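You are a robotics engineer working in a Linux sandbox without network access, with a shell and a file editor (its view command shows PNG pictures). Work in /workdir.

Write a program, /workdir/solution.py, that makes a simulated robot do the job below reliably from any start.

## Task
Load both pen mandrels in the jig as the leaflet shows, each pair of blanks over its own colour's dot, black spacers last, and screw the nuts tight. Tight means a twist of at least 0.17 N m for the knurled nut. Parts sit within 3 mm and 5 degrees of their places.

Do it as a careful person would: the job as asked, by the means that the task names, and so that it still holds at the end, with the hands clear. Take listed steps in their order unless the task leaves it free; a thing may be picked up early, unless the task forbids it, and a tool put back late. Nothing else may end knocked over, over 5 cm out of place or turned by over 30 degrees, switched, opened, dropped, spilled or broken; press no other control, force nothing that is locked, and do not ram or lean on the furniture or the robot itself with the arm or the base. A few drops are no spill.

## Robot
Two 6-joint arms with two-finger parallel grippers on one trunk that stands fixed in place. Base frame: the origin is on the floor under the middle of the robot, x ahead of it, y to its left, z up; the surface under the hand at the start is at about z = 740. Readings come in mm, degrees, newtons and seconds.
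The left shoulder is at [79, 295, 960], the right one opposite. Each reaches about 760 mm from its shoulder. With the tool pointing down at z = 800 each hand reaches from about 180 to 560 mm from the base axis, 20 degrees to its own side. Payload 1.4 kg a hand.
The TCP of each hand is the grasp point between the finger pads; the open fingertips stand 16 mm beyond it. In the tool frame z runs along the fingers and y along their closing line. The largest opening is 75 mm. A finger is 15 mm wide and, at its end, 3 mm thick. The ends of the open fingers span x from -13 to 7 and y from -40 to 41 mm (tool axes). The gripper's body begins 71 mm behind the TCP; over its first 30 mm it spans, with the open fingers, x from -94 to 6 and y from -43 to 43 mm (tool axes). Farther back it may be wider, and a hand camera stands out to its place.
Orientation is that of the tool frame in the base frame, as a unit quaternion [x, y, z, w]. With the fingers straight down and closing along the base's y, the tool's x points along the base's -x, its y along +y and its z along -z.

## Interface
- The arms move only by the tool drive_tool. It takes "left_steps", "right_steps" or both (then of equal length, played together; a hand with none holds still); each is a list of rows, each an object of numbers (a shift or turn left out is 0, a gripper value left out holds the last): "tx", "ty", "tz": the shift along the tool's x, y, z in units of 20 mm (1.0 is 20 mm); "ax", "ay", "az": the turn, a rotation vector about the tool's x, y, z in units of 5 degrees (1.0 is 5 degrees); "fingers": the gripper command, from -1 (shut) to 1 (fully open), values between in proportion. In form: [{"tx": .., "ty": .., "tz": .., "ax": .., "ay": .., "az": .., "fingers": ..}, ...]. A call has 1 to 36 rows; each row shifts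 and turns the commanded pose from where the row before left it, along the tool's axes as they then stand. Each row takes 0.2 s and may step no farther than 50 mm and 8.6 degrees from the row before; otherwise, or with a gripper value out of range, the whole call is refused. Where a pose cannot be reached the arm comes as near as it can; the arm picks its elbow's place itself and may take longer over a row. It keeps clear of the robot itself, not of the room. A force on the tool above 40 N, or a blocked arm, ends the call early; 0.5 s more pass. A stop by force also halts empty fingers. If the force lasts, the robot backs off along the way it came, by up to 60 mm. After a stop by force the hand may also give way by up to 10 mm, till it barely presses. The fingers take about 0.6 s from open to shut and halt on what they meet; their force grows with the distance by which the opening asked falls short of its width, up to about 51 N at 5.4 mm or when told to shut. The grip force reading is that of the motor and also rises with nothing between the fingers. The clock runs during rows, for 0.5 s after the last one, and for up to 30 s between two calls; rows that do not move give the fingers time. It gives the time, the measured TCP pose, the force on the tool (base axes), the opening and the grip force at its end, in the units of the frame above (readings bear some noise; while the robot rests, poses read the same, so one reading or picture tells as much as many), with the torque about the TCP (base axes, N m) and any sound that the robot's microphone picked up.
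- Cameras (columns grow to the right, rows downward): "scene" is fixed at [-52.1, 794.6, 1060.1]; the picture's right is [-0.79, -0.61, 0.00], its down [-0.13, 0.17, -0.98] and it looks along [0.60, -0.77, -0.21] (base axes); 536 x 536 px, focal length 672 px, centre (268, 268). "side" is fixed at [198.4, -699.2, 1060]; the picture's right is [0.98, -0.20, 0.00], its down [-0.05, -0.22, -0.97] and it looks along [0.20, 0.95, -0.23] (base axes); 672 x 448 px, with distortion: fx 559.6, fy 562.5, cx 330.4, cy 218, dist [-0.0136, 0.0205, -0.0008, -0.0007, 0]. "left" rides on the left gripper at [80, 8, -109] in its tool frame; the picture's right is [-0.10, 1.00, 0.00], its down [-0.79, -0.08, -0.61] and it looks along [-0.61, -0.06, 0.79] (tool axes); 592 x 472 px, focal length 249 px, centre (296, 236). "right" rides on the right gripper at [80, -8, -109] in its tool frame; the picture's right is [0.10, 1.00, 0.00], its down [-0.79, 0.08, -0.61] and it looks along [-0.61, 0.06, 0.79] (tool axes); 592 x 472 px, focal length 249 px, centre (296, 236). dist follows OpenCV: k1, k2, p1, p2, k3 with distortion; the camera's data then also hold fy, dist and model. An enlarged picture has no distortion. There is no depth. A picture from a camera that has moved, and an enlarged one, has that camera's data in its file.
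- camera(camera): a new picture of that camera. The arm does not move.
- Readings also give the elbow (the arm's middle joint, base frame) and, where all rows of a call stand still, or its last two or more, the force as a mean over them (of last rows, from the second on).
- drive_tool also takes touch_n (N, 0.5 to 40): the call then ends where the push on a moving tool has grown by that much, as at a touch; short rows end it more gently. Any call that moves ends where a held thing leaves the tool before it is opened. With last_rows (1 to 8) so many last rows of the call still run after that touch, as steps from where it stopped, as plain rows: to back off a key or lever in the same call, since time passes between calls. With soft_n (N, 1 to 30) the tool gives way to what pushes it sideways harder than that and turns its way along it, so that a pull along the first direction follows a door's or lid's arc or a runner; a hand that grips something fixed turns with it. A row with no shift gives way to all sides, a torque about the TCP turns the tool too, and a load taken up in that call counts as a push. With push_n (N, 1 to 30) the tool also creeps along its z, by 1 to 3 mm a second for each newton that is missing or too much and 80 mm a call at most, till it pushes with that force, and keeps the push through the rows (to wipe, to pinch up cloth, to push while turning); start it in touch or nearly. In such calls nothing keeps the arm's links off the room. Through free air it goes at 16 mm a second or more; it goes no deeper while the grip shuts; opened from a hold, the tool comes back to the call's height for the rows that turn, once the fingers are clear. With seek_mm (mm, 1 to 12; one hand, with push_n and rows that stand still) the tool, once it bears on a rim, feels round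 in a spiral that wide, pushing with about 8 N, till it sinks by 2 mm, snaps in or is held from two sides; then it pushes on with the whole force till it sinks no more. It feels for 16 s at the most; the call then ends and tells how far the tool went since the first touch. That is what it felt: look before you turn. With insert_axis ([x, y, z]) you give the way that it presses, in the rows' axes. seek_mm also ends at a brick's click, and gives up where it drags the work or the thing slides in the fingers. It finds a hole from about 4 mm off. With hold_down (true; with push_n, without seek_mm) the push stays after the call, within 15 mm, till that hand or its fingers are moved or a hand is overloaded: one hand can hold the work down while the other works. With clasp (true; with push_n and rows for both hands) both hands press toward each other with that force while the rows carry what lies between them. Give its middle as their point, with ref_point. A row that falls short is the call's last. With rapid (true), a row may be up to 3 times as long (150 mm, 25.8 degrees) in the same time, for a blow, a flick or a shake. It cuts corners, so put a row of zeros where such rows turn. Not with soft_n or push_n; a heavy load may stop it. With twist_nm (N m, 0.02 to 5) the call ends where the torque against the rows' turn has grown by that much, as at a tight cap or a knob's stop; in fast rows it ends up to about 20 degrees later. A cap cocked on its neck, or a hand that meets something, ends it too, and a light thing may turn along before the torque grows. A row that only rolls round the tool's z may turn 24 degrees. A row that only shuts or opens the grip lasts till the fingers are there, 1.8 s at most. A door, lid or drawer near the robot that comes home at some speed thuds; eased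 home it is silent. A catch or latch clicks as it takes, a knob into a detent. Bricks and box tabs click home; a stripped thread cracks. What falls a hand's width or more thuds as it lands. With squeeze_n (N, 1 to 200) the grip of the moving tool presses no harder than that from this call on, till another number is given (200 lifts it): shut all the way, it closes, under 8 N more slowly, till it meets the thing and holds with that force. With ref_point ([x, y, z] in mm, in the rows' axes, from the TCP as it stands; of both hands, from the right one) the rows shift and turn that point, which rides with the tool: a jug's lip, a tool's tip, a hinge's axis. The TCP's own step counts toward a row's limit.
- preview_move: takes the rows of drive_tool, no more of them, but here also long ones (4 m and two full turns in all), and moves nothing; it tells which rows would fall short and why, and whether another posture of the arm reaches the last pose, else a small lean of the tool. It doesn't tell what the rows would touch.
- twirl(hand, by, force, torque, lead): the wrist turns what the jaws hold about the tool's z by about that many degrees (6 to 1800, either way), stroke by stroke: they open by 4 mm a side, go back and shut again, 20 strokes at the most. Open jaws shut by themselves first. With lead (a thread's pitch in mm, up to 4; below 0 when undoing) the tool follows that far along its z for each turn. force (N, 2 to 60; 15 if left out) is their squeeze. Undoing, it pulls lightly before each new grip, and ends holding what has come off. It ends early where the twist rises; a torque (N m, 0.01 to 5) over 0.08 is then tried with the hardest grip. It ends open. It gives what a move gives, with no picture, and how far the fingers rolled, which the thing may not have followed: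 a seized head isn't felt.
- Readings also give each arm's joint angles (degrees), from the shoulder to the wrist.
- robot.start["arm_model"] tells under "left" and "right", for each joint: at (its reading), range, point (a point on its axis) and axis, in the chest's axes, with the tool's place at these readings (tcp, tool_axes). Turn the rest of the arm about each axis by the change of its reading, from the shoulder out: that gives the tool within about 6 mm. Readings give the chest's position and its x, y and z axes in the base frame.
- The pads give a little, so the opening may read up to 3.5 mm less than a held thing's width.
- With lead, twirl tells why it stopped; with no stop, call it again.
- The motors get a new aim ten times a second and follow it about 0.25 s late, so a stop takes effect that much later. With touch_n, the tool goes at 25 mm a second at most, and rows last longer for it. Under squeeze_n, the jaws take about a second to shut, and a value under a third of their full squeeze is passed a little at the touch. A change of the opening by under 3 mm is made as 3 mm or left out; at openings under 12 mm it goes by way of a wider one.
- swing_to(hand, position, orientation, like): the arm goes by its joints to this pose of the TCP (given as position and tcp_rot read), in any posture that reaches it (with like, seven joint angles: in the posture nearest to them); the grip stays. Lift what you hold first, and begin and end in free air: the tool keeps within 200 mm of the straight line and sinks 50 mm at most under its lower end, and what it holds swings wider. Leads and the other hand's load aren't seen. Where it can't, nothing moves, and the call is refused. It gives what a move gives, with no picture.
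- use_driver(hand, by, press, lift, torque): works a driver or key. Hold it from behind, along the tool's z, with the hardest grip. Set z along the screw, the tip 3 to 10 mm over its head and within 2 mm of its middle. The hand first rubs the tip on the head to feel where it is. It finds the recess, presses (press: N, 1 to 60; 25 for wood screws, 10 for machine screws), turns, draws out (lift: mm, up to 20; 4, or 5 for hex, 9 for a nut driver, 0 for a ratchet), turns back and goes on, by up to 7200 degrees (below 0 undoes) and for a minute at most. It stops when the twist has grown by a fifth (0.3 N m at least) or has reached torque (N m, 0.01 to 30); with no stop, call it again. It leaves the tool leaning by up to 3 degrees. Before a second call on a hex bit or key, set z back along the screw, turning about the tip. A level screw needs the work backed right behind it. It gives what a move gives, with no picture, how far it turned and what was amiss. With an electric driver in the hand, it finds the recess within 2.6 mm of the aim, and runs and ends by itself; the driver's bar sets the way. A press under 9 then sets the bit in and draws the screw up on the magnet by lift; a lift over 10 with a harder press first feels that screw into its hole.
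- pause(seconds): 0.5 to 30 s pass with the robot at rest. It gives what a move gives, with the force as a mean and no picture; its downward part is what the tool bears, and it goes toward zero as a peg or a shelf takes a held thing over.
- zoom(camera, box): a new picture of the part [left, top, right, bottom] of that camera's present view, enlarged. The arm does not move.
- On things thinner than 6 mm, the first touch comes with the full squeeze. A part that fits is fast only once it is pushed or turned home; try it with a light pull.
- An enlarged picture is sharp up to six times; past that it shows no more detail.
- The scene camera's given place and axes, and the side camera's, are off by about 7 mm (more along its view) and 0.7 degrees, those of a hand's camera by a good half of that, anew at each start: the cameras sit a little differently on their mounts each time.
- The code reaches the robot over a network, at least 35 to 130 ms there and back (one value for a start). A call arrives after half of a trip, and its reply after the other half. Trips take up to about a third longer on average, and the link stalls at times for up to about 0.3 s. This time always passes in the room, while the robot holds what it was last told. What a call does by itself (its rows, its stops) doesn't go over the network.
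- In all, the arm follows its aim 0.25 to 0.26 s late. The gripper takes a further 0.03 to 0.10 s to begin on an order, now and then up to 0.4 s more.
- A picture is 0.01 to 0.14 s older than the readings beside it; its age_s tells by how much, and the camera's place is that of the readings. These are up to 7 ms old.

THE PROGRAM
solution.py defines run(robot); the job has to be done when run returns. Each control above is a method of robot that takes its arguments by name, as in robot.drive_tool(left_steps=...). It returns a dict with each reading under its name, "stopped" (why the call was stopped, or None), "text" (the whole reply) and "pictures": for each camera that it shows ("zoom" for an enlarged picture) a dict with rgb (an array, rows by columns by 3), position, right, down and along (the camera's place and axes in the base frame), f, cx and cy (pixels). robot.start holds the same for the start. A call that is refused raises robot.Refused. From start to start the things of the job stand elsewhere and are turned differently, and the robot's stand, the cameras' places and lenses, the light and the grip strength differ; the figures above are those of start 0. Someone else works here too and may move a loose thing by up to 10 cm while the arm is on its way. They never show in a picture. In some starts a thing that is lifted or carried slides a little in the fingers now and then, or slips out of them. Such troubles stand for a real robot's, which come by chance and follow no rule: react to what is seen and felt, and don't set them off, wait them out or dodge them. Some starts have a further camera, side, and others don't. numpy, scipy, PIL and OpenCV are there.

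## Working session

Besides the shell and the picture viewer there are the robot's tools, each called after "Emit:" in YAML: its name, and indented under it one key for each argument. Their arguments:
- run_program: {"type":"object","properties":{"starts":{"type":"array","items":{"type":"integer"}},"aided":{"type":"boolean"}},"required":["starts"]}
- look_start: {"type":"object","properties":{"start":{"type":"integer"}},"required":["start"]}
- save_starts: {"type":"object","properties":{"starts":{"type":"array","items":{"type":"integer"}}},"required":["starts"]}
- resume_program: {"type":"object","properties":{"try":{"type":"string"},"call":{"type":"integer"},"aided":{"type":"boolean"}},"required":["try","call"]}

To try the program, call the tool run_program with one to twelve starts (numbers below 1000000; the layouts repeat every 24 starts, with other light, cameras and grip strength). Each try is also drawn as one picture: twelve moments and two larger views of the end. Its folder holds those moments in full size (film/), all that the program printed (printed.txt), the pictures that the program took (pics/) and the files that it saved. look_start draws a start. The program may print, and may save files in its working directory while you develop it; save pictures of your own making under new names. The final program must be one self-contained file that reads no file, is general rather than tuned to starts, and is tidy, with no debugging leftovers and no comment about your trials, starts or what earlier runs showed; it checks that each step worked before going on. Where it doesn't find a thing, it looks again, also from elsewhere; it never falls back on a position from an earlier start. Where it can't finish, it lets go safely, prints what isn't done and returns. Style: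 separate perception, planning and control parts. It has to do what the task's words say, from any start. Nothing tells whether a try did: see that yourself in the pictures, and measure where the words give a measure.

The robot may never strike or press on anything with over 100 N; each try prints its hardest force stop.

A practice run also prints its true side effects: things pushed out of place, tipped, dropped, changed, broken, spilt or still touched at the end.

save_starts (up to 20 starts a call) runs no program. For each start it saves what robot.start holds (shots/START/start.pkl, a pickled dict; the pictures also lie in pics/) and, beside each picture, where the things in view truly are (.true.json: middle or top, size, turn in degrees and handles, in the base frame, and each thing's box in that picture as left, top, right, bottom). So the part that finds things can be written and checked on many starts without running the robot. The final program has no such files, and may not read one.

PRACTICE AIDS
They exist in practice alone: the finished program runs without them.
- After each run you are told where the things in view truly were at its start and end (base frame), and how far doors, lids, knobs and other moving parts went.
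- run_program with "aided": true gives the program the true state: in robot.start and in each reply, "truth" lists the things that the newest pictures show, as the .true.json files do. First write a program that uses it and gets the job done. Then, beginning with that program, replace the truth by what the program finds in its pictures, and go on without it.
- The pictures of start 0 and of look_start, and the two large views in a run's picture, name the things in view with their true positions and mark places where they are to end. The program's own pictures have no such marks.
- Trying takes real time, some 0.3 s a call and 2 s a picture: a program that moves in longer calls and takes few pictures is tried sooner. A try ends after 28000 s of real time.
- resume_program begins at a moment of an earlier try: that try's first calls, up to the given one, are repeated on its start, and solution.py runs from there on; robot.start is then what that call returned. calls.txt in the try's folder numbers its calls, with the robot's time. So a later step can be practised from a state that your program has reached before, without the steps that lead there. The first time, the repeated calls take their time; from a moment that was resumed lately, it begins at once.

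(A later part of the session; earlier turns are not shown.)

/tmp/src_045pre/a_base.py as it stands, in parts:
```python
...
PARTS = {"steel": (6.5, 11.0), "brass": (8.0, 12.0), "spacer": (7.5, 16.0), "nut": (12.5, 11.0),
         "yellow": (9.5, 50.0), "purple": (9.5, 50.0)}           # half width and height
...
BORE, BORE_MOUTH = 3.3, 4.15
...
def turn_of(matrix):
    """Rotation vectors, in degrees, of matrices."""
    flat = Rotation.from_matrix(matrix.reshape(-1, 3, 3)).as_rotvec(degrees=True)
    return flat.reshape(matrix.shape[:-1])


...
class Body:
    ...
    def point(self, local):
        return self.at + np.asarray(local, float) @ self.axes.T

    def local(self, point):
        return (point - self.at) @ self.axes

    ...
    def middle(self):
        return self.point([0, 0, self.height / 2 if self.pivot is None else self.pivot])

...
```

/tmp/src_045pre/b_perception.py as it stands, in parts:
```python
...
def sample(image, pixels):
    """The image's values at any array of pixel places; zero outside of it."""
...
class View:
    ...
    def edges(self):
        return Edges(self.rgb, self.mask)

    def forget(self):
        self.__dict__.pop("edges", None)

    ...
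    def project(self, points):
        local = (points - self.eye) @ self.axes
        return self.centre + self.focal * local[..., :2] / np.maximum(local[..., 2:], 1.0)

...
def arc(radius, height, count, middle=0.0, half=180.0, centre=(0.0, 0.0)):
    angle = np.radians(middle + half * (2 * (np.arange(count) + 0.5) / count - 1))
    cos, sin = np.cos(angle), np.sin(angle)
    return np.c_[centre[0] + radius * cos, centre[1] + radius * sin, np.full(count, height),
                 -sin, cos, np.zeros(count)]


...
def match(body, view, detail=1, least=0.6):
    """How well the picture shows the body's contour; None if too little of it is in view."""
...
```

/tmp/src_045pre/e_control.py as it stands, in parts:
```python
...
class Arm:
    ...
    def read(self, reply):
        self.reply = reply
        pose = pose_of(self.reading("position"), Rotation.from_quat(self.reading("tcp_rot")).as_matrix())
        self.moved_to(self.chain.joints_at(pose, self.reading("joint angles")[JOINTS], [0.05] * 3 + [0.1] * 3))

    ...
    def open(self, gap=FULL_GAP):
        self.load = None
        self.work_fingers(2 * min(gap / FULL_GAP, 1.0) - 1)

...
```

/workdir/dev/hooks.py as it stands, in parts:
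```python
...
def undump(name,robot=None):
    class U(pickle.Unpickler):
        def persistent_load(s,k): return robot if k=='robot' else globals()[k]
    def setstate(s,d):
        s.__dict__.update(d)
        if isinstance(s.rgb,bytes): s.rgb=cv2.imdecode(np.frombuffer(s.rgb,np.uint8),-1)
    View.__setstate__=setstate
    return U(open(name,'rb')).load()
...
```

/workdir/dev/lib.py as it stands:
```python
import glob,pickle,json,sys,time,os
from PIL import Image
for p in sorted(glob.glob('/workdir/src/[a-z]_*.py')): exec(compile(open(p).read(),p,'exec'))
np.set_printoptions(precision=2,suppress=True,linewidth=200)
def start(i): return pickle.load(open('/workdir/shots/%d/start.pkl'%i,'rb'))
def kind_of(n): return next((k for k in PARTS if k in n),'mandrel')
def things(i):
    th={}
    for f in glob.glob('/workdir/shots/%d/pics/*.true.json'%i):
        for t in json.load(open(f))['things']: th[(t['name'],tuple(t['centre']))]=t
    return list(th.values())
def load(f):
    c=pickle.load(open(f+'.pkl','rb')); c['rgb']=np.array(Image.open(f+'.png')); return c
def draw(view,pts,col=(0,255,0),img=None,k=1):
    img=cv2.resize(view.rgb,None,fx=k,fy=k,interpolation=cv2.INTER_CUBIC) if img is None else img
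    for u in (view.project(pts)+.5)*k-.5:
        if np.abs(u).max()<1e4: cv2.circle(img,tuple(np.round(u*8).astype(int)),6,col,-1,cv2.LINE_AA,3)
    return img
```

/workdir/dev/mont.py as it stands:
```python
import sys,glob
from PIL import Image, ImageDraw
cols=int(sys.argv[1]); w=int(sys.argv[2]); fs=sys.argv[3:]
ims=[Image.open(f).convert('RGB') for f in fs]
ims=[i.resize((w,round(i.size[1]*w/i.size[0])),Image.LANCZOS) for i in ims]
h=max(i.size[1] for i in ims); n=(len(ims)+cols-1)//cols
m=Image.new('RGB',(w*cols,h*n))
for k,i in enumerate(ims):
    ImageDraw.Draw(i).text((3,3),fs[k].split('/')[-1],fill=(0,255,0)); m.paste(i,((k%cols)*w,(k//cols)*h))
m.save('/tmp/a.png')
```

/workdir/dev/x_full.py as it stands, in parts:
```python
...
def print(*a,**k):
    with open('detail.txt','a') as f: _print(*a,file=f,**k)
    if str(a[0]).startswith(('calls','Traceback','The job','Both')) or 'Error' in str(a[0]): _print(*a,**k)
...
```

```bash
cd /workdir; for f in dev/hooks.py dev/x_full.py dev/x_drop.py dev/ld.py dev/build.py dev/sub.py; do echo "#### $f"; cat $f; done; ls dev
```

```text
#### dev/hooks.py
import pickle, os, time, io, glob, traceback, json
from PIL import Image
np.set_printoptions(precision=2,suppress=True,linewidth=200)
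class Counter:
    def __init__(s,robot): s.__dict__.update(robot=robot,n=0,start=robot.start,Refused=robot.Refused,t=robot.start['time_s'],truth=robot.start.get('truth'),last=robot.start)
    def __getattr__(s,k):
        f=getattr(s.robot,k)
        def g(*a,**kw):
            s.n+=1; r=f(*a,**kw); s.t=r.get('time_s',s.t)
            if 'left_position' in r:
                s.last=r; h='left' if 'left_steps' in kw or kw.get('hand')=='left' else 'right'; rows=kw.get(h+'_steps',())
                if k!='camera': open('readings.txt','a').write('%d %.1f %s %s n%d %s p%s F%s T%s gap %.1f g %.0f %s %s\n'%(s.n,s.t,k[:5],h[0],len(rows),{a:b for a,b in kw.items() if a in('rapid','twist_nm','squeeze_n','touch_n','soft_n','push_n')} or '',np.round(r[h+'_position'],1),np.round(r[h+'_wrist_force'],0),np.round(r[h+'_torque'],2),r[h+'_finger_gap'],r[h+'_gripper_force'],r.get('stopped') or '',{a:b for a,b in r.items() if not a.startswith(('left','right','chest')) and a not in('text','pictures','time_s','stopped','truth')} or ''))
            if any('out of reach' in q for q in r) or 'short' in r.get('text',''): open('readings.txt','a').write('TEXT '+r['text'][:900].replace('\n',' | ')+'\n')
            if r.get('truth'): s.truth=r['truth']
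            return r
        return g
NAMES=('Fix','Body','View','Shot','Chain','World','Arm','Survey','Job','Transfer','Grip','Stack','Worker','Lookout')
class P(pickle.Pickler):
    def persistent_id(s,o):
        if type(o).__name__=='Counter': return 'robot'
        if type(o).__name__=='function' and o.__name__ in globals(): return o.__name__
        if isinstance(o,type) and o.__name__ in NAMES : return o.__name__
    def reducer_override(s,o):
        if type(o).__name__ in NAMES and not isinstance(o,type):
            import copyreg
            d={k:v for k,v in o.__dict__.items() if k!='edges'}
            if 'rgb' in d: d['rgb']=cv2.imencode('.png',d['rgb'])[1].tobytes()
            return copyreg._reconstructor,(type(o),object,None),d
        return NotImplemented
def dump(o,name):
    with open(name,'wb') as f: P(f).dump(o)
def undump(name,robot=None):
    class U(pickle.Unpickler):
        def persistent_load(s,k): return robot if k=='robot' else globals()[k]
    def setstate(s,d):
        s.__dict__.update(d)
        if isinstance(s.rgb,bytes): s.rgb=cv2.imdecode(np.frombuffer(s.rgb,np.uint8),-1)
    View.__setstate__=setstate
    return U(open(name,'rb')).load()
VERBOSE=[1]; LOG=[]; SEEN=[0]
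def _wrap():
    global locate,find_pinched
    g,t,l,fp=Arm.glide,Arm.tap,locate,find_pinched
    def glide(s,way,*a,**k):
        b=s.joints; g(s,way,*a,**k); LOG.append(('glide',s.side,b,np.array(way),s.aim,s.joints,s.chain.loads(s.joints),s.load.kind if s.load else None,s.bias(s.joints)))
    def tap(s,w):
        b=s.joints; st=s.stiction.copy(); t(s,w); LOG.append(('tap',s.side,b,w,st,s.joints,s.chain.loads(b),s.load.kind if s.load else None,s.bias(s.joints)))
    def loc(body,view,*a,**k): return show(l(body,view,*a,**k),body,view,a,k)
    def pin(body,p,h,view,*a): return show(fp(body,p,h,view,*a),body,view,(p,h,*a),{'pinched':1})
    def show(f,body,view,a,k):
        if os.getcwd().count('/runs/') or os.path.exists('pics'):
            img=view.rgb.copy()
            for u in view.project(contour(f,view.eye,3)[0]):
                if np.abs(u).max()<1e4: cv2.circle(img,tuple(np.round(u*8).astype(int)),6,(0,255,0),-1,cv2.LINE_AA,3)
            img=np.ascontiguousarray(img[::-1,::-1]); cv2.putText(img,'%s %.2f'%(f.kind,f.score),(5,460),0,.7,(255,0,0),2)
            if VERBOSE[0]: print('  see',SEEN[0]+1,f.kind,f.middle-body.middle,turn_of(f.axes@body.axes.T).round(1),'%.2f'%f.score)
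            SEEN[0]+=1; Image.fromarray(img).save('see_%03d.jpg'%SEEN[0],quality=88); v=copy(view); v.forget(); LOG.append(('see',SEEN[0],body,f,v,a,k))
        return f
    Arm.glide,Arm.tap,locate,find_pinched=glide,tap,loc,pin
_wrap()
def snap(robot,name,cam='scene',box=None):
    p=(robot.zoom(camera=cam,box=box)['pictures']['zoom'] if box else robot.camera(camera=cam)['pictures'][cam]); Image.fromarray(np.asarray(p['rgb'])).save(name+'.png')
def resumed(robot,path):
    """state saved by an earlier try"""
    robot=Counter(robot); return robot,undump('/workdir/runs/'+path,robot)
def draw(view,pts,col=(0,255,0),img=None,k=1):
    img=cv2.resize(view.rgb,None,fx=k,fy=k,interpolation=cv2.INTER_CUBIC) if img is None else img
    for u in (view.project(pts)+.5)*k-.5:
        if np.abs(u).max()<1e4: cv2.circle(img,tuple(np.round(u*8).astype(int)),6,col,-1,cv2.LINE_AA,3)
    return img
#### dev/x_full.py
VERBOSE[0]=0
_print=print
def print(*a,**k):
    with open('detail.txt','a') as f: _print(*a,file=f,**k)
    if str(a[0]).startswith(('calls','Traceback','The job','Both')) or 'Error' in str(a[0]): _print(*a,**k)
_take,_screw,_step,_review=Job.take,Worker.screw_down,Job.step,Survey.review
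def take(s,T):
    r=T.arm.robot; print('  >',T.body.kind,T.body.at[:2].round(),T.arm.side[0],'tilt',T.grip.tilt,'lean',T.grip.lean,'askew',T.grip.askew,'az',T.taking,T.leaving,'cost %.1f'%T.cost,T.goal.at[:2] if isinstance(T.goal,Body) else T.goal and T.goal.colour,'call',r.n,'see',SEEN[0],'t %.0f'%r.t); _take(s,T)
def screw_down(s,*a):
    r=s.arm.robot; print('  > screw',s.arm.side[0],a[1].tilt,a[2],'call',r.n,'see',SEEN[0],'t %.0f'%r.t); _screw(s,*a)
SETB=[0]
def step(s):
    try: _step(s)
    except (Trouble,Hopeless):
        SETB[0]+=1; r=s.arms[0].robot; print('   !%d'%SETB[0],' '.join(f.name for f in traceback.extract_tb(__import__('sys').exc_info()[2])[2:]),'call',r.n,'see',SEEN[0],'gap',[a.gap for a in s.arms]); snap(r,'setback%d'%SETB[0]); raise
def review(s,*a):
    try: _review(s,*a)
    finally:
        print('   review',len(s.shots),[(b.kind,b.middle.round(),b.lying,round(b.yaw),round(b.score,2)) for b in s.world.bodies[-1:]],s.world.missing()); dump(s.shots,'review%d.pkl'%SETB[0])
Job.take,Worker.screw_down,Job.step,Survey.review=take,screw_down,step,review
_run=run
def run(robot):
    robot=Counter(robot); J=[]; init=Job.__init__; t=time.time()
    def keep(s,*a): J.append(s); init(s,*a)
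    Job.__init__=keep
    try: _run(robot)
    except Exception: print(traceback.format_exc()[-900:])
    snap(robot,'end')
    dump(J[0],'job.pkl'); dump([l for l in LOG if l[0]!='see'],'log.pkl')
    for l in LOG:
        if l[0]=='see': l[4].rgb=np.ascontiguousarray(l[4].rgb)
    dump([l for l in LOG if l[0]=='see'],'sees.pkl')
    print('calls',robot.n,'setbacks',SETB[0],'t %.0f'%robot.t,'real %.0f'%(time.time()-t),[len(s.bodies) for s in J[0].world.stacks],[s.tight for s in J[0].world.stacks])
#### dev/x_drop.py
# lets go of held parts on purpose over the jig
KINDS={'steel':2,'yellow':1,'purple':1,'brass':2,'spacer':1,'nut':0}
Job.MOST_SETBACKS=40
RNG=[None]; IDS=[]
_engage=Worker.engage
def engage(s,stack,azimuth):
    arm=s.arm; k=arm.load.kind
    if RNG[0] is None: RNG[0]=np.random.default_rng(int(abs(arm.robot.start['left_position'][0])*10))
    if KINDS[k]>0:
        KINDS[k]-=1; R=RNG[0]; jig=s.world.jig
        for _ in range(99):
            p=jig.point([R.uniform(-47,0),R.uniform(-90,90),R.uniform(215,225)]) 
            if min(level_distance(p,t.socket) for t in s.world.stacks)>16 and level_distance(p,stack.socket)<60: break
        s.carry(s.holding(s.upright_at(p,azimuth)))
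        print('   INJECT',k,jig.local(arm.held.at).round(),'call',arm.robot.n)
        arm.read(arm.robot.drive_tool(**{arm.side+'_steps':[{'fingers':2*(arm.gap+7)/75-1}]}))
        arm.read(arm.robot.drive_tool(**{arm.side+'_steps':[{'fingers':-1.}]}))
        raise Stopped('the held thing left (on purpose)')
    _engage(s,stack,azimuth)
Worker.engage=engage
_identify=identify
def identify(guesses,view):
    b=_identify(guesses,view); v=copy(view); v.forget()
    if len(guesses)>60 and guesses[0].kind!='mandrel':
        IDS.append((SETB[0],[g.middle for g in guesses[::len(resting_poses(b.kind))]],v,b)); dump(IDS,'ids.pkl'); print('   perch',b.kind,b.middle.round(),b.lying,'%.2f'%b.score)
    return b
identify.__name__='identify'
_review2=Survey.review
def review2(s,*a):
    T=s.arms[0].robot.camera(camera='scene').get('truth') or []
    print('   truth',[(t['name'][:7],np.round(t['centre']).astype(int).tolist(),t.get('tilt'),s.world.jig.local(np.array(t['centre'],float)).round().tolist()) for t in T if kind_of(t['name']) in s.world.missing() and min(np.linalg.norm(b.middle-t['centre']) for b in s.world.bodies)>11])
    _review2(s,*a)
Survey.review=review2
def kind_of(n): return next((k for k in PARTS if k in n),'mandrel')
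#### dev/ld.py
exec(open('/workdir/dev/lib.py').read()); _l=locate,find_pinched; exec(open('/workdir/dev/hooks.py').read()); locate,find_pinched=_l
def job(d): return undump('/workdir/runs/%s/job.pkl'%d)
#### dev/build.py
import sys,glob
parts=sorted(glob.glob('/workdir/src/[a-z]_*.py'))
s='\n'.join(open(p).read().rstrip('\n')+'\n' for p in parts)
for extra in sys.argv[1:]:
    s+='\n\n'+open('/workdir/dev/%s.py'%extra).read()
open('/workdir/solution.py','w').write(s)
compile(s,'solution.py','exec'); print(len(s.splitlines()),'lines')
#### dev/sub.py
import glob
def sub(key,a,b,n=1):
    path=glob.glob('/workdir/src/%s_*.py'%key)[0] if len(key)==1 else key
    s=open(path).read(); assert a in s,(path,a); open(path,'w').write(s.replace(a,b,n))
def between(key,a,b,new):
    path=glob.glob('/workdir/src/%s_*.py'%key)[0] if len(key)==1 else key
    s=open(path).read(); i=s.index(a); j=s.index(b,i) if b else len(s); open(path,'w').write(s[:i]+new+s[j:])
base.py
build.py
det.sh
dry.py
dryall.sh
ds.py
ev_blank.py
ev_cases.py
ev_collar.py
ev_det.py
ev_floor.py
ev_fric.py
ev_hand.py
ev_held.py
ev_held2.py
ev_lean.py
ev_lie.py
ev_loc.py
ev_map.py
ev_part.py
ev_patch.py
ev_perch.py
ev_plan.py
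ev_play.py
ev_pp.py
ev_re.py
ev_rods.py
ev_route.py
ev_see.py
ev_shape.py
ev_stray.py
ev_survey.py
ev_tap.py
ev_tip.py
ev_tip2.py
ev_why.py
hooks.py
kin.py
last.sh
ld.py
lib.py
mont.py
per.py
pnp.pkl
routes.pkl
sh_survey.py
sub.py
x_drop.py
x_full.py
x_hand.py
x_inject.py
x_k1.py
x_l1.py
x_m1.py
x_m2.py
x_n1.py
x_nut.py
x_play.py
x_pulse.py
x_settle.py
x_short.py
x_survey.py
x_sync.py
```

```bash
cd /workdir; cat src/c_calibration.py; df -h . | tail -1; free -m
```

```text
# ======================================================================================
# Calibration: where the arms truly are, from what their cameras see
# ======================================================================================

JOINTS = [0, 1, 3, 4, 5, 6]
LINK_MASSES = np.array([0.0, 1.3, 1.0, 0.4, 0.4, 0.7])
TURN_WEIGHT = np.array([1, 1, 1, 3.5, 3.5, 3.5])        # weighs mm against degrees
FINGERTIP = np.array([5.0, 39.0, 14.0])                 # as the camera sees it, in the open hand

# An arm's errors: joint offsets, sag per N m, gear play, the pose of its foot and of its camera.
OFFSET, SAG, PLAY, FOOT, MOUNT = (slice(6 * k, 6 * k + 6) for k in range(5))
USUAL_ERRORS = np.array([0, 0, 0, 0, 0, 0,
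                         0, 0.04, 0, 0.28, 0.6, 0,
                         -0.15, -0.04, 0, -0.03, -0.07, -0.05,
                         0, 0, 0, 0, -0.8, 0,
                         0, 0, 0, 0, 0, 0])
ERROR_SPREAD = np.array([0.8, 0.8, 1, 3, 2.5, 3.5,
                         0.001, 0.03, 0.12, 0.3, 0.5, 0.1,
                         0.02, 0.03, 0.03, 0.04, 0.04, 0.04,
                         3, 3, 5, 0.4, 0.6, 0.3,
                         3.5, 3.5, 3.5, 0.3, 0.3, 0.3])


class Chain:
    """An arm's kinematics, as its motors read it and as it truly stands."""

    def __init__(self, start, side):
        model = start["arm_model"][side]
        chest = pose_of(start["chest position"], np.transpose(start["chest axes"]))
        self.zero, limits, points, hinges = (np.array(model[key], float)[JOINTS]
                                             for key in ("at", "range", "point", "axis"))
        self.limits = limits + [4, -4]
        self.limits[2, 0] = 24                           # keeps the elbow bent
        self.points, self.hinges = carried(chest, points), unit(hinges @ chest[:3, :3].T)
        self.tool = chest @ pose_of(model["tcp"], turned(turn_of(np.transpose(model["tool_axes"]))))
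        self.lens = View(start["pictures"][side])
        self.read_mount = np.linalg.inv(self.tool) @ self.lens.pose
        self.twists = np.zeros((6, 4, 4))
        self.twists[:, :3, :3] = np.cross(np.eye(3), self.hinges[:, None])
        self.twists[:, :3, 3] = np.cross(self.points, self.hinges)
        p = self.points
        self.mass_points = np.array([p[0], (p[1] + p[2]) / 2, (p[2] + p[3]) / 2, p[4], p[5],
                                     carried(self.tool, np.array([[-35.0, 0, -100]]))[0]])
        self.errors = USUAL_ERRORS.copy()

    def read_links(self, joints):
        """How each link has moved from where the arm's model gives it."""
        angle = np.radians(joints - self.zero)[..., None, None]
        links = np.eye(4) + np.sin(angle) * self.twists + (1 - np.cos(angle)) * (self.twists @ self.twists)
        for i in range(1, 6):
            links[..., i, :, :] = links[..., i - 1, :, :] @ links[..., i, :, :]
        return links

    @staticmethod
    def riding(links, points, weight=1.0):
        """One point on each link, or with weight 0 one direction."""
        return (links[..., :3, :3] @ points[..., None])[..., 0] + weight * links[..., :3, 3]

    def loads(self, joints):
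        """The torque of the arm's weight on each joint."""
        links = self.read_links(joints)
        outward = np.triu(np.ones((6, 6))) * LINK_MASSES
        moments = (outward @ self.riding(links, self.mass_points)
                   - outward.sum(1)[:, None] * self.riding(links, self.points))
        return (np.cross(moments, -9.81e-3 * UP) * self.riding(links, self.hinges, 0)).sum(-1)

    def links(self, joints, play=0.0, errors=None):
        errors = self.errors if errors is None else errors
        true = joints + errors[..., OFFSET] + errors[..., SAG] * self.loads(joints) + errors[..., PLAY] * play
        lean = turned(errors[..., FOOT][..., 3:])
        foot = pose_of(errors[..., FOOT][..., :3] + self.points[0] - lean @ self.points[0], lean)
        return foot[..., None, :, :] @ self.read_links(true)

    def read_pose(self, joints):
        return self.read_links(joints)[..., 5, :, :] @ self.tool

    def pose(self, joints, play=0.0, errors=None):
        return self.links(joints, play, errors)[..., 5, :, :] @ self.tool

    def mount(self, errors=None):
        shift, turn = np.split((self.errors if errors is None else errors)[..., MOUNT], 2, -1)
        return self.read_mount @ pose_of(shift, turned(turn))

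    def jacobian(self, links, point=(0, 0, 0)):
        """Shift of a point of the tool, and its turn, for a degree of each joint."""
        hinges = self.riding(links, self.hinges, 0)
        arms = carried(links[..., 5, :, :] @ self.tool, np.array([point], float)) - self.riding(links, self.points)
        return np.swapaxes(np.concatenate([np.radians(np.cross(hinges, arms)), hinges], -1), -1, -2)

    def solve(self, goals, near=None, rounds=14):
        """Joint readings that put the true tool at the goals, and which of them get there."""
        joints = np.zeros(goals.shape[:-2] + (6,)) + (self.guess(goals) if near is None else near)
        limits = np.minimum(self.limits[:, 0], joints), np.maximum(self.limits[:, 1], joints)
        for _ in range(rounds):
            links = self.links(joints)
            miss = difference(goals, links[..., 5, :, :] @ self.tool) * TURN_WEIGHT
            if np.abs(miss).max() < 0.01:
                break
            slope = self.jacobian(links) * TURN_WEIGHT[:, None]
            across = np.swapaxes(slope, -1, -2)
            step = np.linalg.solve(across @ slope + 0.01 * np.eye(6), across @ miss[..., None])[..., 0]
            step /= np.maximum(1, np.abs(step).max(-1, keepdims=True) / 25)
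            joints = np.clip(joints + step, *limits)
        return joints, np.abs(miss).max(-1) < 0.2

    def guess(self, goals):
        wrists = carried(goals, np.array([[-43.0, 0, -165]]))[..., 0, :]
        swing = wrap(bearing(wrists - self.points[0]) - bearing(self.points[3] - self.points[0]))
        joints = np.zeros(swing.shape + (6,)) + [0, 25, 95, 20, 90, 0]
        joints[..., 0] = self.zero[0] + swing * self.hinges[0, 2]
        return joints

    def joints_at(self, pose, joints, trust):
        """Joint readings, made finer by a read pose whose six figures are good to trust."""
        slope = self.jacobian(self.read_links(joints)) / np.c_[trust]
        miss = difference(pose, self.read_pose(joints)) / trust
        return joints + np.linalg.solve(slope.T @ slope + np.eye(6) / 0.1 ** 2, slope.T @ miss)


@dataclass(eq=False)
class Shot:
    """A wide view from a hand, with the parts found in it as (kind, pixel, score, yaw)."""
    chain: Chain
    joints: np.ndarray
    play: np.ndarray
    view: View
    sightings: list

    def place_camera(self):
        self.view.pose = self.chain.pose(self.joints, self.play) @ self.chain.mount()

    def part(self, index):
        kind, pixel, score, yaw = self.sightings[index]
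        half = PARTS[kind][1] / 2
        return Body(kind, self.view.at_height(pixel, TABLE + half) - half * UP, yawed(yaw), score)


def align(shot, known):
    """Turn a shot's camera so that the parts it sees fall on those known before."""
    seen = [shot.part(i) for i in range(len(shot.sightings))]
    if not seen or not known:
        return
    rays, goals = (unit(np.array([part.middle for part in parts]) - shot.view.eye) for parts in (seen, known))
    alike = np.array([[a.kind == b.kind for b in known] for a in seen])
    turns = np.stack(np.meshgrid(*[np.arange(-10.0, 10.1)] * 3), -1).reshape(-1, 3)
    apart = 2 - 2 * (rays @ np.swapaxes(turned(turns), 1, 2)) @ goals.T
    merit = (alike * np.exp(-apart / np.radians(1.6) ** 2)).max(2).sum(1) - (turns ** 2).sum(1) / 150
    if merit.max() > 1.8:
        shot.view.pose = pose_of(shot.view.eye, turned(turns[merit.argmax()]) @ shot.view.axes)


def gather(shots, tolerance):
    """Group the sightings by the part that they show: (part, [(shot, index), ...])."""
    groups = []
    for shot in shots:
        for index in range(len(shot.sightings)):
            part = shot.part(index)
            apart = [level_distance(part.at, other.at) if other.kind == part.kind and members[-1][0] is not shot
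                     else np.inf for other, members in groups]
            if min(apart, default=np.inf) < tolerance:
                other, members = groups[int(np.argmin(apart))]
                members.append((shot, index))
                other.at = other.at + (part.at - other.at) / len(members)
                other.score += part.score
            else:
                groups.append((part, [(shot, index)]))
    return groups


def adjust(chains, shots, groups, fingertips):
    """Fit the arms' errors to the sightings; returns the median miss in pixels."""
    groups = [group for group in groups if len(group[1]) > 1]
    seen = [(shots.index(shot), k, *shot.sightings[i][1]) for k, (_, members) in enumerate(groups)
            for shot, i in members]
    seen = np.array(seen).reshape(-1, 4)
    which, mark = seen[:, :2].astype(int).T
    size = len(USUAL_ERRORS)
    middles = [part.middle for part, _ in groups]
    usual = np.concatenate([USUAL_ERRORS] * len(chains) + middles)
    spread = np.concatenate([ERROR_SPREAD] * len(chains) + [[50, 50, 0.2]] * len(groups))
    values = np.concatenate([chain.errors for chain in chains] + middles)

    def pixels(cameras, points, view):
        local = ((points - cameras[..., :3, 3])[..., None, :] @ cameras[..., :3, :3])[..., 0, :]
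        return view.centre + view.focal * local[..., :2] / local[..., 2:]

    def misses(trials):
        points, found = trials[:, size * len(chains):].reshape(len(trials), -1, 3), []
        for k, chain in enumerate(chains):
            own = [i for i, shot in enumerate(shots) if shot.chain is chain]
            if not own:
                continue
            errors, view, rows = trials[:, None, size * k:size * (k + 1)], shots[own[0]].view, np.isin(which, own)
            joints, play = np.array([shots[i].joints for i in own]), np.array([shots[i].play for i in own])
            cameras = (chain.pose(joints, play, errors) @ chain.mount(errors))[:, np.searchsorted(own, which[rows])]
            found.append(pixels(cameras, points[:, mark[rows]], view) - seen[rows, 2:])
            if fingertips.get(chain) is not None:
                found.append(pixels(chain.mount(errors), FINGERTIP * [[1, -1, 1], [1, 1, 1]], view)
                             - fingertips[chain])
        return np.concatenate(found, 1)

    miss = np.zeros((0, 2))
    for scale in (40, 20, 8, 4, 2, 2):
        trials = misses(values + np.vstack([np.zeros(len(values)), np.diag(spread * 1e-3)]))
        miss, slope = trials[0], (trials[1:] - trials[0]).reshape(len(values), -1) * 1e3
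        trust = np.repeat(1 / (1 + (miss ** 2).sum(1) / scale ** 2), 2)
        values = values - spread * np.linalg.solve((slope * trust) @ slope.T + np.eye(len(values)),
                                                   (slope * trust) @ miss.ravel() + (values - usual) / spread)
    for k, chain in enumerate(chains):
        chain.errors = values[size * k:size * (k + 1)]
    for shot in shots:
        shot.place_camera()
    return float(np.median(np.linalg.norm(miss, axis=1))) if len(miss) else np.inf
/dev/vda        252G   20G   62G  25% /
               total        used        free      shared  buff/cache   available
Mem:            3984         396        2695          13        1161        3587
Swap:              0           0           0
```

```bash
cd /workdir; cat > /tmp/e1.py <<'E'
exec(open('/workdir/dev/ld.py').read())
import glob
for p in sorted(glob.glob('/workdir/runs/044_start*/ids.pkl')):
    for n,places,view,b in undump(p):
        if b.score<0.5: continue
        radius,height=PARTS[b.kind]
        face,bore=(np.median(sample(view.edges.colour,view.project(b.point(arc(r,height,12)[:,:3]))).mean(-1)) for r in ((radius+BORE_MOUTH)/2,1.5))
        print(p[14:25],n,b.kind,b.middle.round(),'L' if b.lying else 'S','%.2f'%b.score,'bore %.2f'%(face-bore))
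        view.forget()
E
python3 /tmp/e1.py | awk '{print}' | sort -k3,3 -s | head -150
```

```text
044_start50 5 brass [396.  -5. 814.] S 0.89 bore 1.33
044_start50 5 brass [396.  -5. 814.] S 0.92 bore 1.13
044_start50 6 brass [391.  -7. 814.] S 0.84 bore 0.78
044_start50 6 brass [391.  -9. 814.] S 0.84 bore 0.82
044_start51 6 brass [473.  17. 813.] S 0.90 bore 0.86
044_start51 6 brass [475.  18. 813.] S 0.86 bore 0.76
044_start51 7 brass [ 453. -114.  754.] S 0.79 bore 0.71
044_start51 7 brass [ 452. -113.  754.] S 0.81 bore 0.61
044_start52 6 brass [ 478. -312.  813.] S 0.86 bore 1.03
044_start52 6 brass [ 477. -310.  813.] S 0.82 bore 1.15
044_start53 6 brass [469. -34. 813.] S 0.79 bore 1.26
044_start53 6 brass [469. -34. 813.] S 0.84 bore 1.02
044_start54 6 brass [ 480. -106.  813.] S 0.75 bore 1.18
044_start54 6 brass [ 480. -105.  813.] S 0.80 bore 1.07
044_start54 7 brass [494. -67. 813.] S 0.89 bore 0.93
044_start54 7 brass [499. -72. 815.] L 0.65 bore 0.94
044_start54 7 brass [495. -66. 813.] S 0.82 bore 1.34
044_start50 4 purple [411.  -2. 833.] S 0.93 bore 1.33
044_start50 4 purple [411.  -3. 833.] S 0.94 bore 1.49
044_start51 4 purple [468.  28. 832.] S 0.91 bore 1.31
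044_start51 4 purple [466.  29. 832.] S 0.86 bore 1.31
044_start51 8 spacer [492.  30. 815.] L 0.66 bore -0.01
044_start51 8 spacer [492. -77. 815.] S 0.68 bore 0.71
044_start51 8 spacer [469. -93. 815.] S 0.64 bore -0.04
044_start51 8 spacer [493. -77. 815.] S 0.67 bore 0.77
044_start52 7 spacer [ 447. -317.  756.] S 0.83 bore 0.75
044_start52 7 spacer [ 448. -317.  756.] S 0.90 bore 0.56
044_start52 7 spacer [ 664. -254.  804.] L 0.55 bore -0.07
044_start52 8 spacer [ 447. -316.  756.] S 0.82 bore 0.67
044_start52 8 spacer [ 448. -318.  756.] S 0.93 bore 0.57
044_start49 2 steel [541. 273. 802.] L 0.68 bore 0.00
044_start49 3 steel [467.  73. 813.] S 0.77 bore 1.33
044_start49 3 steel [472. 275. 754.] L 0.60 bore -0.04
044_start49 3 steel [467.  72. 813.] S 0.65 bore 1.54
044_start51 2 steel [479. -62. 813.] S 0.74 bore 1.67
044_start51 2 steel [479. -61. 813.] S 0.79 bore 1.09
044_start51 3 steel [573. 233. 754.] L 0.63 bore 0.00
044_start51 3 steel [476. 232. 754.] L 0.58 bore -0.03
044_start52 1 steel [ 380. -408.  813.] S 0.70 bore -0.01
044_start52 2 steel [ 392. -467.  755.] L 0.69 bore -0.02
044_start52 2 steel [ 380. -411.  813.] S 0.61 bore -0.01
044_start53 2 steel [455.  16. 813.] S 0.75 bore 1.33
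044_start53 2 steel [468. 224. 754.] L 0.63 bore 0.00
044_start53 2 steel [455.  15. 813.] S 0.73 bore 1.15
044_start53 2 steel [563. 224. 754.] L 0.56 bore 0.02
044_start54 1 steel [ 507. -121.  813.] S 0.65 bore 1.38
044_start54 1 steel [ 507. -120.  813.] S 0.82 bore 1.44
044_start54 2 steel [500. -51. 813.] S 0.78 bore 1.48
044_start54 2 steel [501. -51. 813.] S 0.76 bore 1.59
044_start55 1 steel [ 457. -128.  755.] L 0.65 bore -0.01
044_start55 1 steel [385. -28. 754.] S 0.63 bore 0.82
044_start55 1 steel [388. -28. 754.] S 0.67 bore 0.58
044_start55 2 steel [410. -64. 814.] L 0.67 bore 0.00
044_start55 2 steel [ 429. -103.  814.] L 0.69 bore -0.00
044_start55 2 steel [403. -94. 813.] S 0.69 bore 0.01
044_start55 2 steel [ 410. -131.  755.] L 0.66 bore -0.02
044_start55 2 steel [ 399. -100.  813.] S 0.59 bore 0.01
044_start55 3 steel [400.  25. 813.] S 0.54 bore -0.01
044_start55 3 steel [435. -96. 814.] L 0.69 bore -0.00
044_start55 3 steel [410. -99. 813.] S 0.67 bore 0.02
044_start55 3 steel [398. -96. 813.] S 0.60 bore 0.02
044_start55 4 steel [443.  12. 814.] L 0.72 bore 0.00
044_start55 4 steel [386.  40. 755.] L 0.56 bore -0.02
044_start55 4 steel [394. 239. 754.] L 0.71 bore 0.01
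044_start55 4 steel [406. 241. 754.] L 0.64 bore 0.03
044_start56 1 steel [483. 111. 814.] L 0.63 bore 0.36
044_start56 1 steel [464. 277. 754.] L 0.66 bore -0.00
044_start56 1 steel [475. 275. 754.] L 0.60 bore 0.01
044_start56 2 steel [461.  -3. 813.] S 0.60 bore 0.01
044_start50 3 yellow [376. -39. 774.] S 0.95 bore 1.68
044_start51 5 yellow [515. -50. 817.] L 0.76 bore 0.25
044_start51 5 yellow [515. -49. 817.] L 0.93 bore 0.57
044_start52 3 yellow [ 411. -384.  832.] S 0.97 bore 1.67
044_start52 3 yellow [ 410. -385.  832.] S 0.96 bore 1.71
```

```bash
cd /workdir; cat > /tmp/e1.py <<'E'
exec(open('/workdir/dev/ld.py').read())
import glob
for p in sorted(glob.glob('/workdir/runs/044_start*/ids.pkl')):
    for n,places,view,b in undump(p):
        if b.score<0.5 or not b.lying: continue
        radius,height=PARTS[b.kind]
        e=b.local(view.eye); end=height*(e[2]>height/2)
        face,bore=(np.median(sample(view.edges.colour,view.project(b.point(arc(r,end,12)[:,:3]))).mean(-1)) for r in ((radius+BORE_MOUTH)/2,1.5))
        print(p[14:25],n,b.kind,b.middle.round(),'L' if b.lying else 'S','%.2f'%b.score,'bore %.2f'%(face-bore),'facing %.2f'%(abs(e[2]-end)/np.linalg.norm(e)))
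        view.forget()
E
python3 /tmp/e1.py; for s in 49 55 56; do echo == $s; grep -E 'truth|review|INJECT' runs/044_start$s/detail.txt; done
```

```text
044_start49 2 steel [541. 273. 802.] L 0.68 bore 0.00 facing 0.01
044_start49 3 steel [472. 275. 754.] L 0.60 bore -0.04 facing 0.08
044_start51 3 steel [573. 233. 754.] L 0.63 bore 0.00 facing 0.01
044_start51 3 steel [476. 232. 754.] L 0.58 bore -0.03 facing 0.00
044_start51 5 yellow [515. -50. 817.] L 0.76 bore 0.25 facing 0.33
044_start51 5 yellow [515. -49. 817.] L 0.93 bore 0.57 facing 0.40
044_start51 8 spacer [492.  30. 815.] L 0.66 bore 0.04 facing 0.02
044_start52 2 steel [ 392. -467.  755.] L 0.69 bore -0.00 facing 0.03
044_start52 7 spacer [ 664. -254.  804.] L 0.55 bore -0.07 facing 0.76
044_start53 2 steel [468. 224. 754.] L 0.63 bore 0.00 facing 0.00
044_start53 2 steel [563. 224. 754.] L 0.56 bore 0.08 facing 0.07
044_start54 7 brass [499. -72. 815.] L 0.65 bore 0.94 facing 0.67
044_start55 1 steel [ 457. -128.  755.] L 0.65 bore -0.12 facing 0.01
044_start55 2 steel [410. -64. 814.] L 0.67 bore 0.00 facing 0.01
044_start55 2 steel [ 429. -103.  814.] L 0.69 bore -0.00 facing 0.00
044_start55 2 steel [ 410. -131.  755.] L 0.66 bore 0.01 facing 0.02
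044_start55 3 steel [435. -96. 814.] L 0.69 bore -0.00 facing 0.01
044_start55 4 steel [443.  12. 814.] L 0.72 bore -0.01 facing 0.01
044_start55 4 steel [386.  40. 755.] L 0.56 bore -0.00 facing 0.00
044_start55 4 steel [394. 239. 754.] L 0.71 bore -0.05 facing 0.04
044_start55 4 steel [406. 241. 754.] L 0.64 bore 0.03 facing 0.04
044_start56 1 steel [483. 111. 814.] L 0.63 bore 0.36 facing 0.01
044_start56 1 steel [464. 277. 754.] L 0.66 bore -0.00 facing 0.01
044_start56 1 steel [475. 275. 754.] L 0.60 bore 0.01 facing 0.01
== 49
   INJECT steel [-15. -11. 221.] call 296
   truth []
   review 7 [('steel', array([ 400., -130.,  746.]), np.True_, 105, np.float64(0.75))] []
   INJECT steel [-23.  78. 217.] call 381
   truth [('steel b', [468, 78, 813], 0, [-20.0, 83.0, 73.0])]
   review 5 [('steel', array([467.,  72., 813.]), np.False_, 0, np.float64(0.77))] []
   INJECT yellow [-39. -34. 225.] call 539
   truth [('yellow ', [472, -170, 750], 90, [-13.0, -165.0, 10.0]), ('yellow ', [99, -86, 149], 90, [-387.0, -86.0, -591.0])]
   review 2 [('yellow', array([ 467., -176.,  750.]), np.True_, -168, np.float64(0.95))] []
   INJECT purple [-33.  77. 224.] call 586
   truth [('purple ', [420, 86, 754], 101, [-68.0, 90.0, 14.0])]
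   review 2 [('purple', array([418.,  80., 750.]), np.True_, 99, np.float64(0.92))] []
   truth [('yellow ', [99, -86, 149], 90, [-387.0, -86.0, -591.0])]
   review 24 [('purple', array([488.,  51., 860.]), np.False_, 179, 0.87)] ['yellow']
   !7 review2 review review call 755 see 604 gap [32.9, 43.0]
== 55
   INJECT steel [-45.  14. 220.] call 196
   truth [('steel b', [564, -232, 745], 0, [130.0, -195.0, 5.0]), ('steel b', [248, 154, 745], 0, [-176.0, 199.0, 5.0]), ('steel b', [299, -27, 745], 0, [-130.0, 16.0, 5.0]), ('steel b', [396, -36, 754], 0, [-33.0, 5.0, 14.0])]
   review 5 [('steel', array([387., -28., 754.]), np.False_, 0, np.float64(0.67))] []
   INJECT steel [-37.  68. 223.] call 259
   truth [('steel b', [105, -6, 146], 90, [-323.0, 42.0, -594.0]), ('steel b', [248, 154, 745], 0, [-176.0, 199.0, 5.0]), ('steel b', [299, -27, 745], 0, [-130.0, 16.0, 5.0]), ('steel b', [396, -36, 754], 0, [-33.0, 5.0, 14.0])]
   review 22 [('steel', array([401., -97., 813.]), np.False_, 0, np.float64(0.69))] []
   truth [('steel b', [105, -6, 146], 90, [-323.0, 42.0, -594.0]), ('steel b', [248, 154, 745], 0, [-176.0, 199.0, 5.0]), ('steel b', [299, -27, 745], 0, [-130.0, 16.0, 5.0]), ('steel b', [396, -36, 754], 0, [-33.0, 5.0, 14.0])]
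   review 11 [('steel', array([404., -98., 813.]), np.False_, 0, np.float64(0.67))] []
   truth [('steel b', [105, -6, 146], 90, [-323.0, 42.0, -594.0]), ('steel b', [248, 154, 745], 0, [-176.0, 199.0, 5.0]), ('steel b', [299, -27, 745], 0, [-130.0, 16.0, 5.0]), ('steel b', [396, -36, 754], 0, [-33.0, 5.0, 14.0])]
   review 6 [('steel', array([400., 240., 754.]), np.True_, 1, np.float64(0.71))] []
   INJECT purple [-15.  74. 220.] call 675
   truth [('purple ', [395, -116, 10], 90, [-36.0, -75.0, -730.0])]
   review 24 [('steel', array([430., -96., 830.]), np.False_, 31, 0.72)] ['purple']
   !6 review2 review review call 813 see 1209 gap [27.1, 12.0]
== 56
   INJECT steel [-33.  51. 221.] call 253
   truth [('steel b', [264, 167, 746], 90, [-224.0, 115.0, 6.0])]
   review 4 [('steel', array([263., 169., 746.]), np.True_, 154, np.float64(0.75))] []
   INJECT steel [-37. -14. 221.] call 308
   truth [('steel b', [276, 52, 746], 90, [-214.0, -0.0, 6.0])]
   review 4 [('steel', array([277.,  54., 746.]), np.True_, 163, np.float64(0.75))] []
   INJECT purple [-24.  34. 217.] call 463
   truth [('purple ', [100, 131, 55], 90, [-389.0, 81.0, -685.0])]
   review 24 [('steel', array([489., 111., 830.]), np.False_, 41, 0.66)] ['purple']
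   !4 review2 review review call 581 see 352 gap [12.0, 27.0]
```

```bash
cd /workdir; python3 - <<'E'
import glob,re,collections
import numpy as np
S=collections.defaultdict(list)
for p in sorted(glob.glob('runs/0[34]*_start*/detail.txt')):
    kind=None; after=False
    for l in open(p):
        m=re.match(r'\s*> (\w+)',l)
        if m: kind=m.group(1); after=False
        if l.startswith('Setback'): after=True
        m=re.match(r'\s*seated ([\d.]+) \[(.*)\]',l)
        if m:
            S[kind,after].append(float(m.group(1)))
            if after: print(p,kind,l.strip())
for k,v in sorted(S.items()): print(k,len(v),np.percentile(v,[0,2,5,25,50,100]).round(2))
E
grep -nE 'seated|INJECT|Setback| !' runs/044_start53/detail.txt
```

```text
runs/041_start27/detail.txt yellow seated 0.42 [ 13.37  -7.83 -11.99] yaw -20
runs/041_start33/detail.txt nut seated 0.67 [-0.31  0.71 -5.08] yaw -20
runs/041_start33/detail.txt nut seated 0.70 [-0.19  0.43 -5.27] yaw -20
runs/041_start33/detail.txt nut seated 0.66 [ 0.21 -1.04 -5.77] yaw -20
runs/041_start35/detail.txt nut seated 0.68 [-0.05  0.15 -5.63] yaw 0
runs/041_start35/detail.txt nut seated 0.68 [ 0.28 -0.03 -6.18] yaw 0
runs/041_start35/detail.txt nut seated 0.69 [ 0.67 -0.34 -6.07] yaw 0
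runs/041_start45/detail.txt purple seated 0.43 [-14.59  -4.77  12.36] yaw 6
runs/044_start49/detail.txt purple seated 0.48 [-20.96  -7.86  17.08] yaw 4
runs/044_start53/detail.txt yellow seated 0.42 [15.61  5.39 -1.7 ] yaw 1
runs/044_start53/detail.txt purple seated 0.57 [ 9.66 -5.59  1.37] yaw 1
runs/044_start54/detail.txt purple seated 0.58 [-19.02  -8.84  16.65] yaw 14
runs/044_start55/detail.txt purple seated 0.45 [13.79  7.11 -7.63] yaw 1
('brass', False) 38 [0.57 0.58 0.59 0.63 0.65 0.84]
('nut', False) 33 [0.47 0.48 0.51 0.69 0.71 0.79]
('nut', True) 6 [0.66 0.66 0.66 0.67 0.68 0.7 ]
('purple', False) 50 [0.76 0.77 0.78 0.82 0.84 0.98]
('purple', True) 5 [0.43 0.43 0.43 0.45 0.48 0.58]
('spacer', False) 33 [0.6  0.61 0.63 0.68 0.7  0.77]
('steel', False) 109 [0.42 0.5  0.52 0.58 0.6  0.74]
('yellow', False) 50 [0.72 0.78 0.78 0.82 0.85 0.98]
('yellow', True) 2 [0.42 0.42 0.42 0.42 0.42 0.42]
39:   INJECT steel [-34.  -9. 215.] call 197
40:   !1 deliver thread_part engage call 199 see 48 gap [20.4, 0.0]
41:Setback: the held thing left (on purpose).
48:   INJECT steel [-29.  71. 214.] call 254
49:   !2 deliver thread_part engage call 256 see 132 gap [0.0, 12.0]
50:Setback: the held thing left (on purpose).
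68:   seated 0.63 [-0.43  0.45  0.3 ] yaw -40
76:   seated 0.59 [0.37 1.65 0.39] yaw 20
80:   INJECT yellow [-34. -31. 217.] call 401
81:   !3 deliver thread_part engage call 403 see 258 gap [25.3, 0.0]
82:Setback: the held thing left (on purpose).
83:   seated 0.42 [15.61  5.39 -1.7 ] yaw 1
87:   INJECT purple [-35.  51. 216.] call 428
88:   !4 deliver thread_part engage call 430 see 263 gap [0.0, 12.0]
89:Setback: the held thing left (on purpose).
90:   seated 0.57 [ 9.66 -5.59  1.37] yaw 1
94:   INJECT brass [-10. -67. 220.] call 461
95:   !5 deliver thread_part engage call 463 see 270 gap [12.0, 0.0]
96:Setback: the held thing left (on purpose).
104:   INJECT brass [-12.  21. 222.] call 515
105:   !6 deliver thread_part engage call 517 see 340 gap [0.0, 12.0]
106:Setback: the held thing left (on purpose).
126:   !7 deliver thread_part see_seated call 617 see 440 gap [12.0, 30.0]
127:Setback: the brass is not seen on the rod.
```

```bash
cd /workdir; sed -n 1,60p runs/044_start51/detail.txt | cut -c1-150; cat runs/04[0-4]_start*/detail.txt | grep stand | awk '{$1="";print}' | tr -d '[]' | python3 -c "
import sys,numpy as np
a=np.array([list(map(float,l.split())) for l in sys.stdin]); print(len(a)); print(np.percentile(np.hypot(a[:,0],a[:,1]),[50,90,95,99,100]),np.percentile(a[:,2],[0,5,50,95,100]))"
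```

```text
  > mandrel [492. 205.] l tilt 62 lean 0.0 askew 0.0 az 170.0 350.0 cost 5.5 purple call 72 see 0 t 169
   load [ 1.2 -0.5  0.8] [-0.4 -0.3 -1.6] 0.78
   load [ 0.9 -0.3 -0.2] [0.  0.2 1. ] 0.72
   load [-0.1  0.  -0. ] [0.  0.2 1. ] 0.73
   load [-0.4  0.2  0. ] [ 0.1  0.2 -1.5] 0.76
   load [-0.2  0.1 -0.1] [0.1 0.2 0.4] 0.76
   load [-0.4  0.1  0.1] [-0.   0.  -1.4] 0.75
   load [ 0.2 -0.2 -0.1] [-0.1 -0.1  1.3] 0.78
   load [-0.1  0.1  0. ] [ 0.1  0.  -0.2] 0.76
   load [-0.1 -0.1  0. ] [-0.2 -0.1 -0.6] 0.74
   load [ 0.5  0.  -0. ] [ 0.1 -0.2  0.8] 0.77
   load [ 0.9 -0.2 -0.1] [ 0.  -0.1  2.2] 0.74
   load [ 0.1 -0.1 -0. ] [-0.   0.   0.4] 0.74
   load [-16.4   3.9  -0.2] [  0.9   8.6 -15.1] 0.77
   stand [-4.1  0.6 -0.3]
Trying again: the mandrel is not in its socket.
   load [14.8 -3.3  0.1] [-0.7 -8.2 12.4] 0.72
   load [ 0.  -0.3  0.1] [-0.2 -0.1 -0. ] 0.74
   load [ 0.1  0.1 -0.1] [0.2 0.1 0.5] 0.78
   load [-0.1  0.1  0. ] [ 0.  -0.  -0.5] 0.79
   load [ 0.1 -0.1 -0. ] [-0.   0.1  0.6] 0.77
   load [-0.  0.  0.] [ 0.  -0.1 -0.2] 0.77
   load [-0. -0.  0.] [-0.1 -0.1 -0.8] 0.77
   load [ 1.  -0.2 -0.1] [-0.  -0.4  1.7] 0.75
   load [-0.3  0.1  0. ] [ 0.   0.1 -0.7] 0.75
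   load [-15.7   3.   -0. ] [  0.6   8.1 -13.2] 0.80
   stand [-4.8 -0.1 -1.1]
Trying again: the mandrel is not in its socket.
   load [15.3 -3.   0. ] [-0.6 -8.  12.5] 0.75
   load [-0.3 -0.1 -0. ] [-0.   0.2  1.7] 0.75
   load [-0.   0.1  0. ] [ 0.   0.1 -1.2] 0.77
   load [ 0.1  0.1 -0. ] [ 0.1 -0.   0.2] 0.79
   load [-0.1 -0.   0. ] [-0.1 -0.1 -0.3] 0.78
   load [ 0.2 -0.  -0.1] [ 0.1 -0.   0.5] 0.75
   load [-0.3  0.   0.2] [-0.1 -0.1 -1. ] 0.75
   load [ 1.9 -0.4 -0.1] [-0.2 -0.9  1.7] 0.72
   load [-0.8  0.3  0. ] [ 0.1  0.3 -0.6] 0.74
   load [-16.1   3.2   0. ] [  0.6   8.3 -13.5] 0.80
   stand [-4.3  0.6 -0.8]
Trying again: the mandrel is not in its socket.
   load [15.1 -2.8 -0.2] [-0.3 -7.6 12.6] 0.72
   load [ 0.  -0.3  0. ] [-0.2 -0.1  1.5] 0.74
   load [ 0.1  0.1 -0. ] [ 0.1 -0.  -1.4] 0.76
   load [ 0. -0. -0.] [0.  0.  0.7] 0.76
   load [-0.   0.1 -0. ] [ 0.   0.  -0.2] 0.77
   load [-0.1 -0.   0. ] [-0.  -0.  -0.4] 0.77
   load [-0.  0.  0.] [0.  0.  0.8] 0.77
   load [-0.1 -0.   0. ] [-0.1 -0.1 -0.9] 0.76
   load [ 1.2 -0.2 -0. ] [-0.  -0.6  0.8] 0.74
   load [-0.2  0.   0. ] [ 0.   0.1 -0.1] 0.73
   load [-16.1   3.2  -0. ] [  0.6   8.4 -14. ] 0.79
   stand [-5.2  0.  -0.4]
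   !1 deliver insert_mandrel call 204 see 60 gap [5.5, 74.9]
Setback: the mandrel is not in its socket.
   load [0.9 0.1 0. ] [ 0.  -1.4  1.2] 0.80
   load [10.7 -9.5  1.6] [-4.8 -4.7 12.6] 0.69
   lower 0 3.0 [411.6  -2.9 743. ] [-0.01  0.01  1.  ]
   lower 6 15.1 [416.4  -6.9 743.1] [-0.03  0.02  1.  ]
  > mandrel [416.  -7.] r tilt 62 lean 0.0 askew 0.0 az 260.0 20.0 cost 5.0 yellow call 216 see 63 t 354
   load [ 0.2 -0.1  0. ] [-0.4  0.3  2.3] 0.78Traceback (most recent call last):
  File "<string>", line 3, in <module>
    a=np.array([list(map(float,l.split())) for l in sys.stdin]); print(len(a)); print(np.percentile(np.hypot(a[:,0],a[:,1]),[50,90,95,99,100]),np.percentile(a[:,2],[0,5,50,95,100]))
                ~~~~^^^^^^^^^^^^^^^^^^^^^^
ValueError: could not convert string to float: 'recover'
```

```bash
cd /workdir; cat > /tmp/e2.py <<'E'
exec(open('/workdir/dev/ld.py').read())
import glob,os
for p in sorted(glob.glob('/workdir/runs/04[1-4]_start*/sees.pkl')):
    try: S=undump(p)
    except Exception as e: print(p,e); continue
    prev=None
    for _,k,body,f,view,a,kw in S:
        if kw.get('pinched') and body.pivot==60.0:
            wide=len(a[2])>6
            if wide and prev and prev[0]==k-1: print(p[14:25],k,'first %.2f'%prev[1].score,'wide %.2f'%f.score,(f.middle-body.middle).round(1),turn_of(f.axes@body.axes.T).round(1))
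            prev=(k,f)
    del S
E
python3 /tmp/e2.py
```

```text
041_start25 23 first 0.67 wide 0.78 [-2.6  1.1  0.8] [ 1.   8.8 -7. ]
041_start29 21 first 0.71 wide 0.69 [-0.  -0.6 -0.1] [-0.7 -0.2 18.4]
041_start35 19 first 0.69 wide 0.73 [-10.8   4.1  -0.8] [  2.1  13.7 -20.3]
041_start35 35 first 0.70 wide 0.73 [-10.7   3.4   2. ] [  1.5   8.8 -16.6]
041_start45 49 first 0.70 wide 0.78 [-7.1  1.6 -1.6] [  0.5   8.2 -14.3]
044_start49 83 first 0.69 wide 0.83 [-0.1 -0.3 -2.4] [-0.4  6.5  0.2]
044_start51 18 first 0.72 wide 0.77 [-8.1  1.9 -1.4] [  0.9   8.6 -15.1]
044_start51 32 first 0.68 wide 0.80 [-7.6  1.4 -1.6] [  0.5   8.1 -13.2]
044_start51 45 first 0.69 wide 0.80 [-7.8  1.5 -1.5] [  0.7   8.3 -13.5]
044_start51 60 first 0.67 wide 0.79 [-7.8  1.6 -1.2] [  0.6   8.4 -14. ]
```

```bash
cd /workdir; python3 dev/mont.py 2 700 runs/044_start51/see_031.jpg runs/044_start51/see_032.jpg
```

```text
(no output)
```

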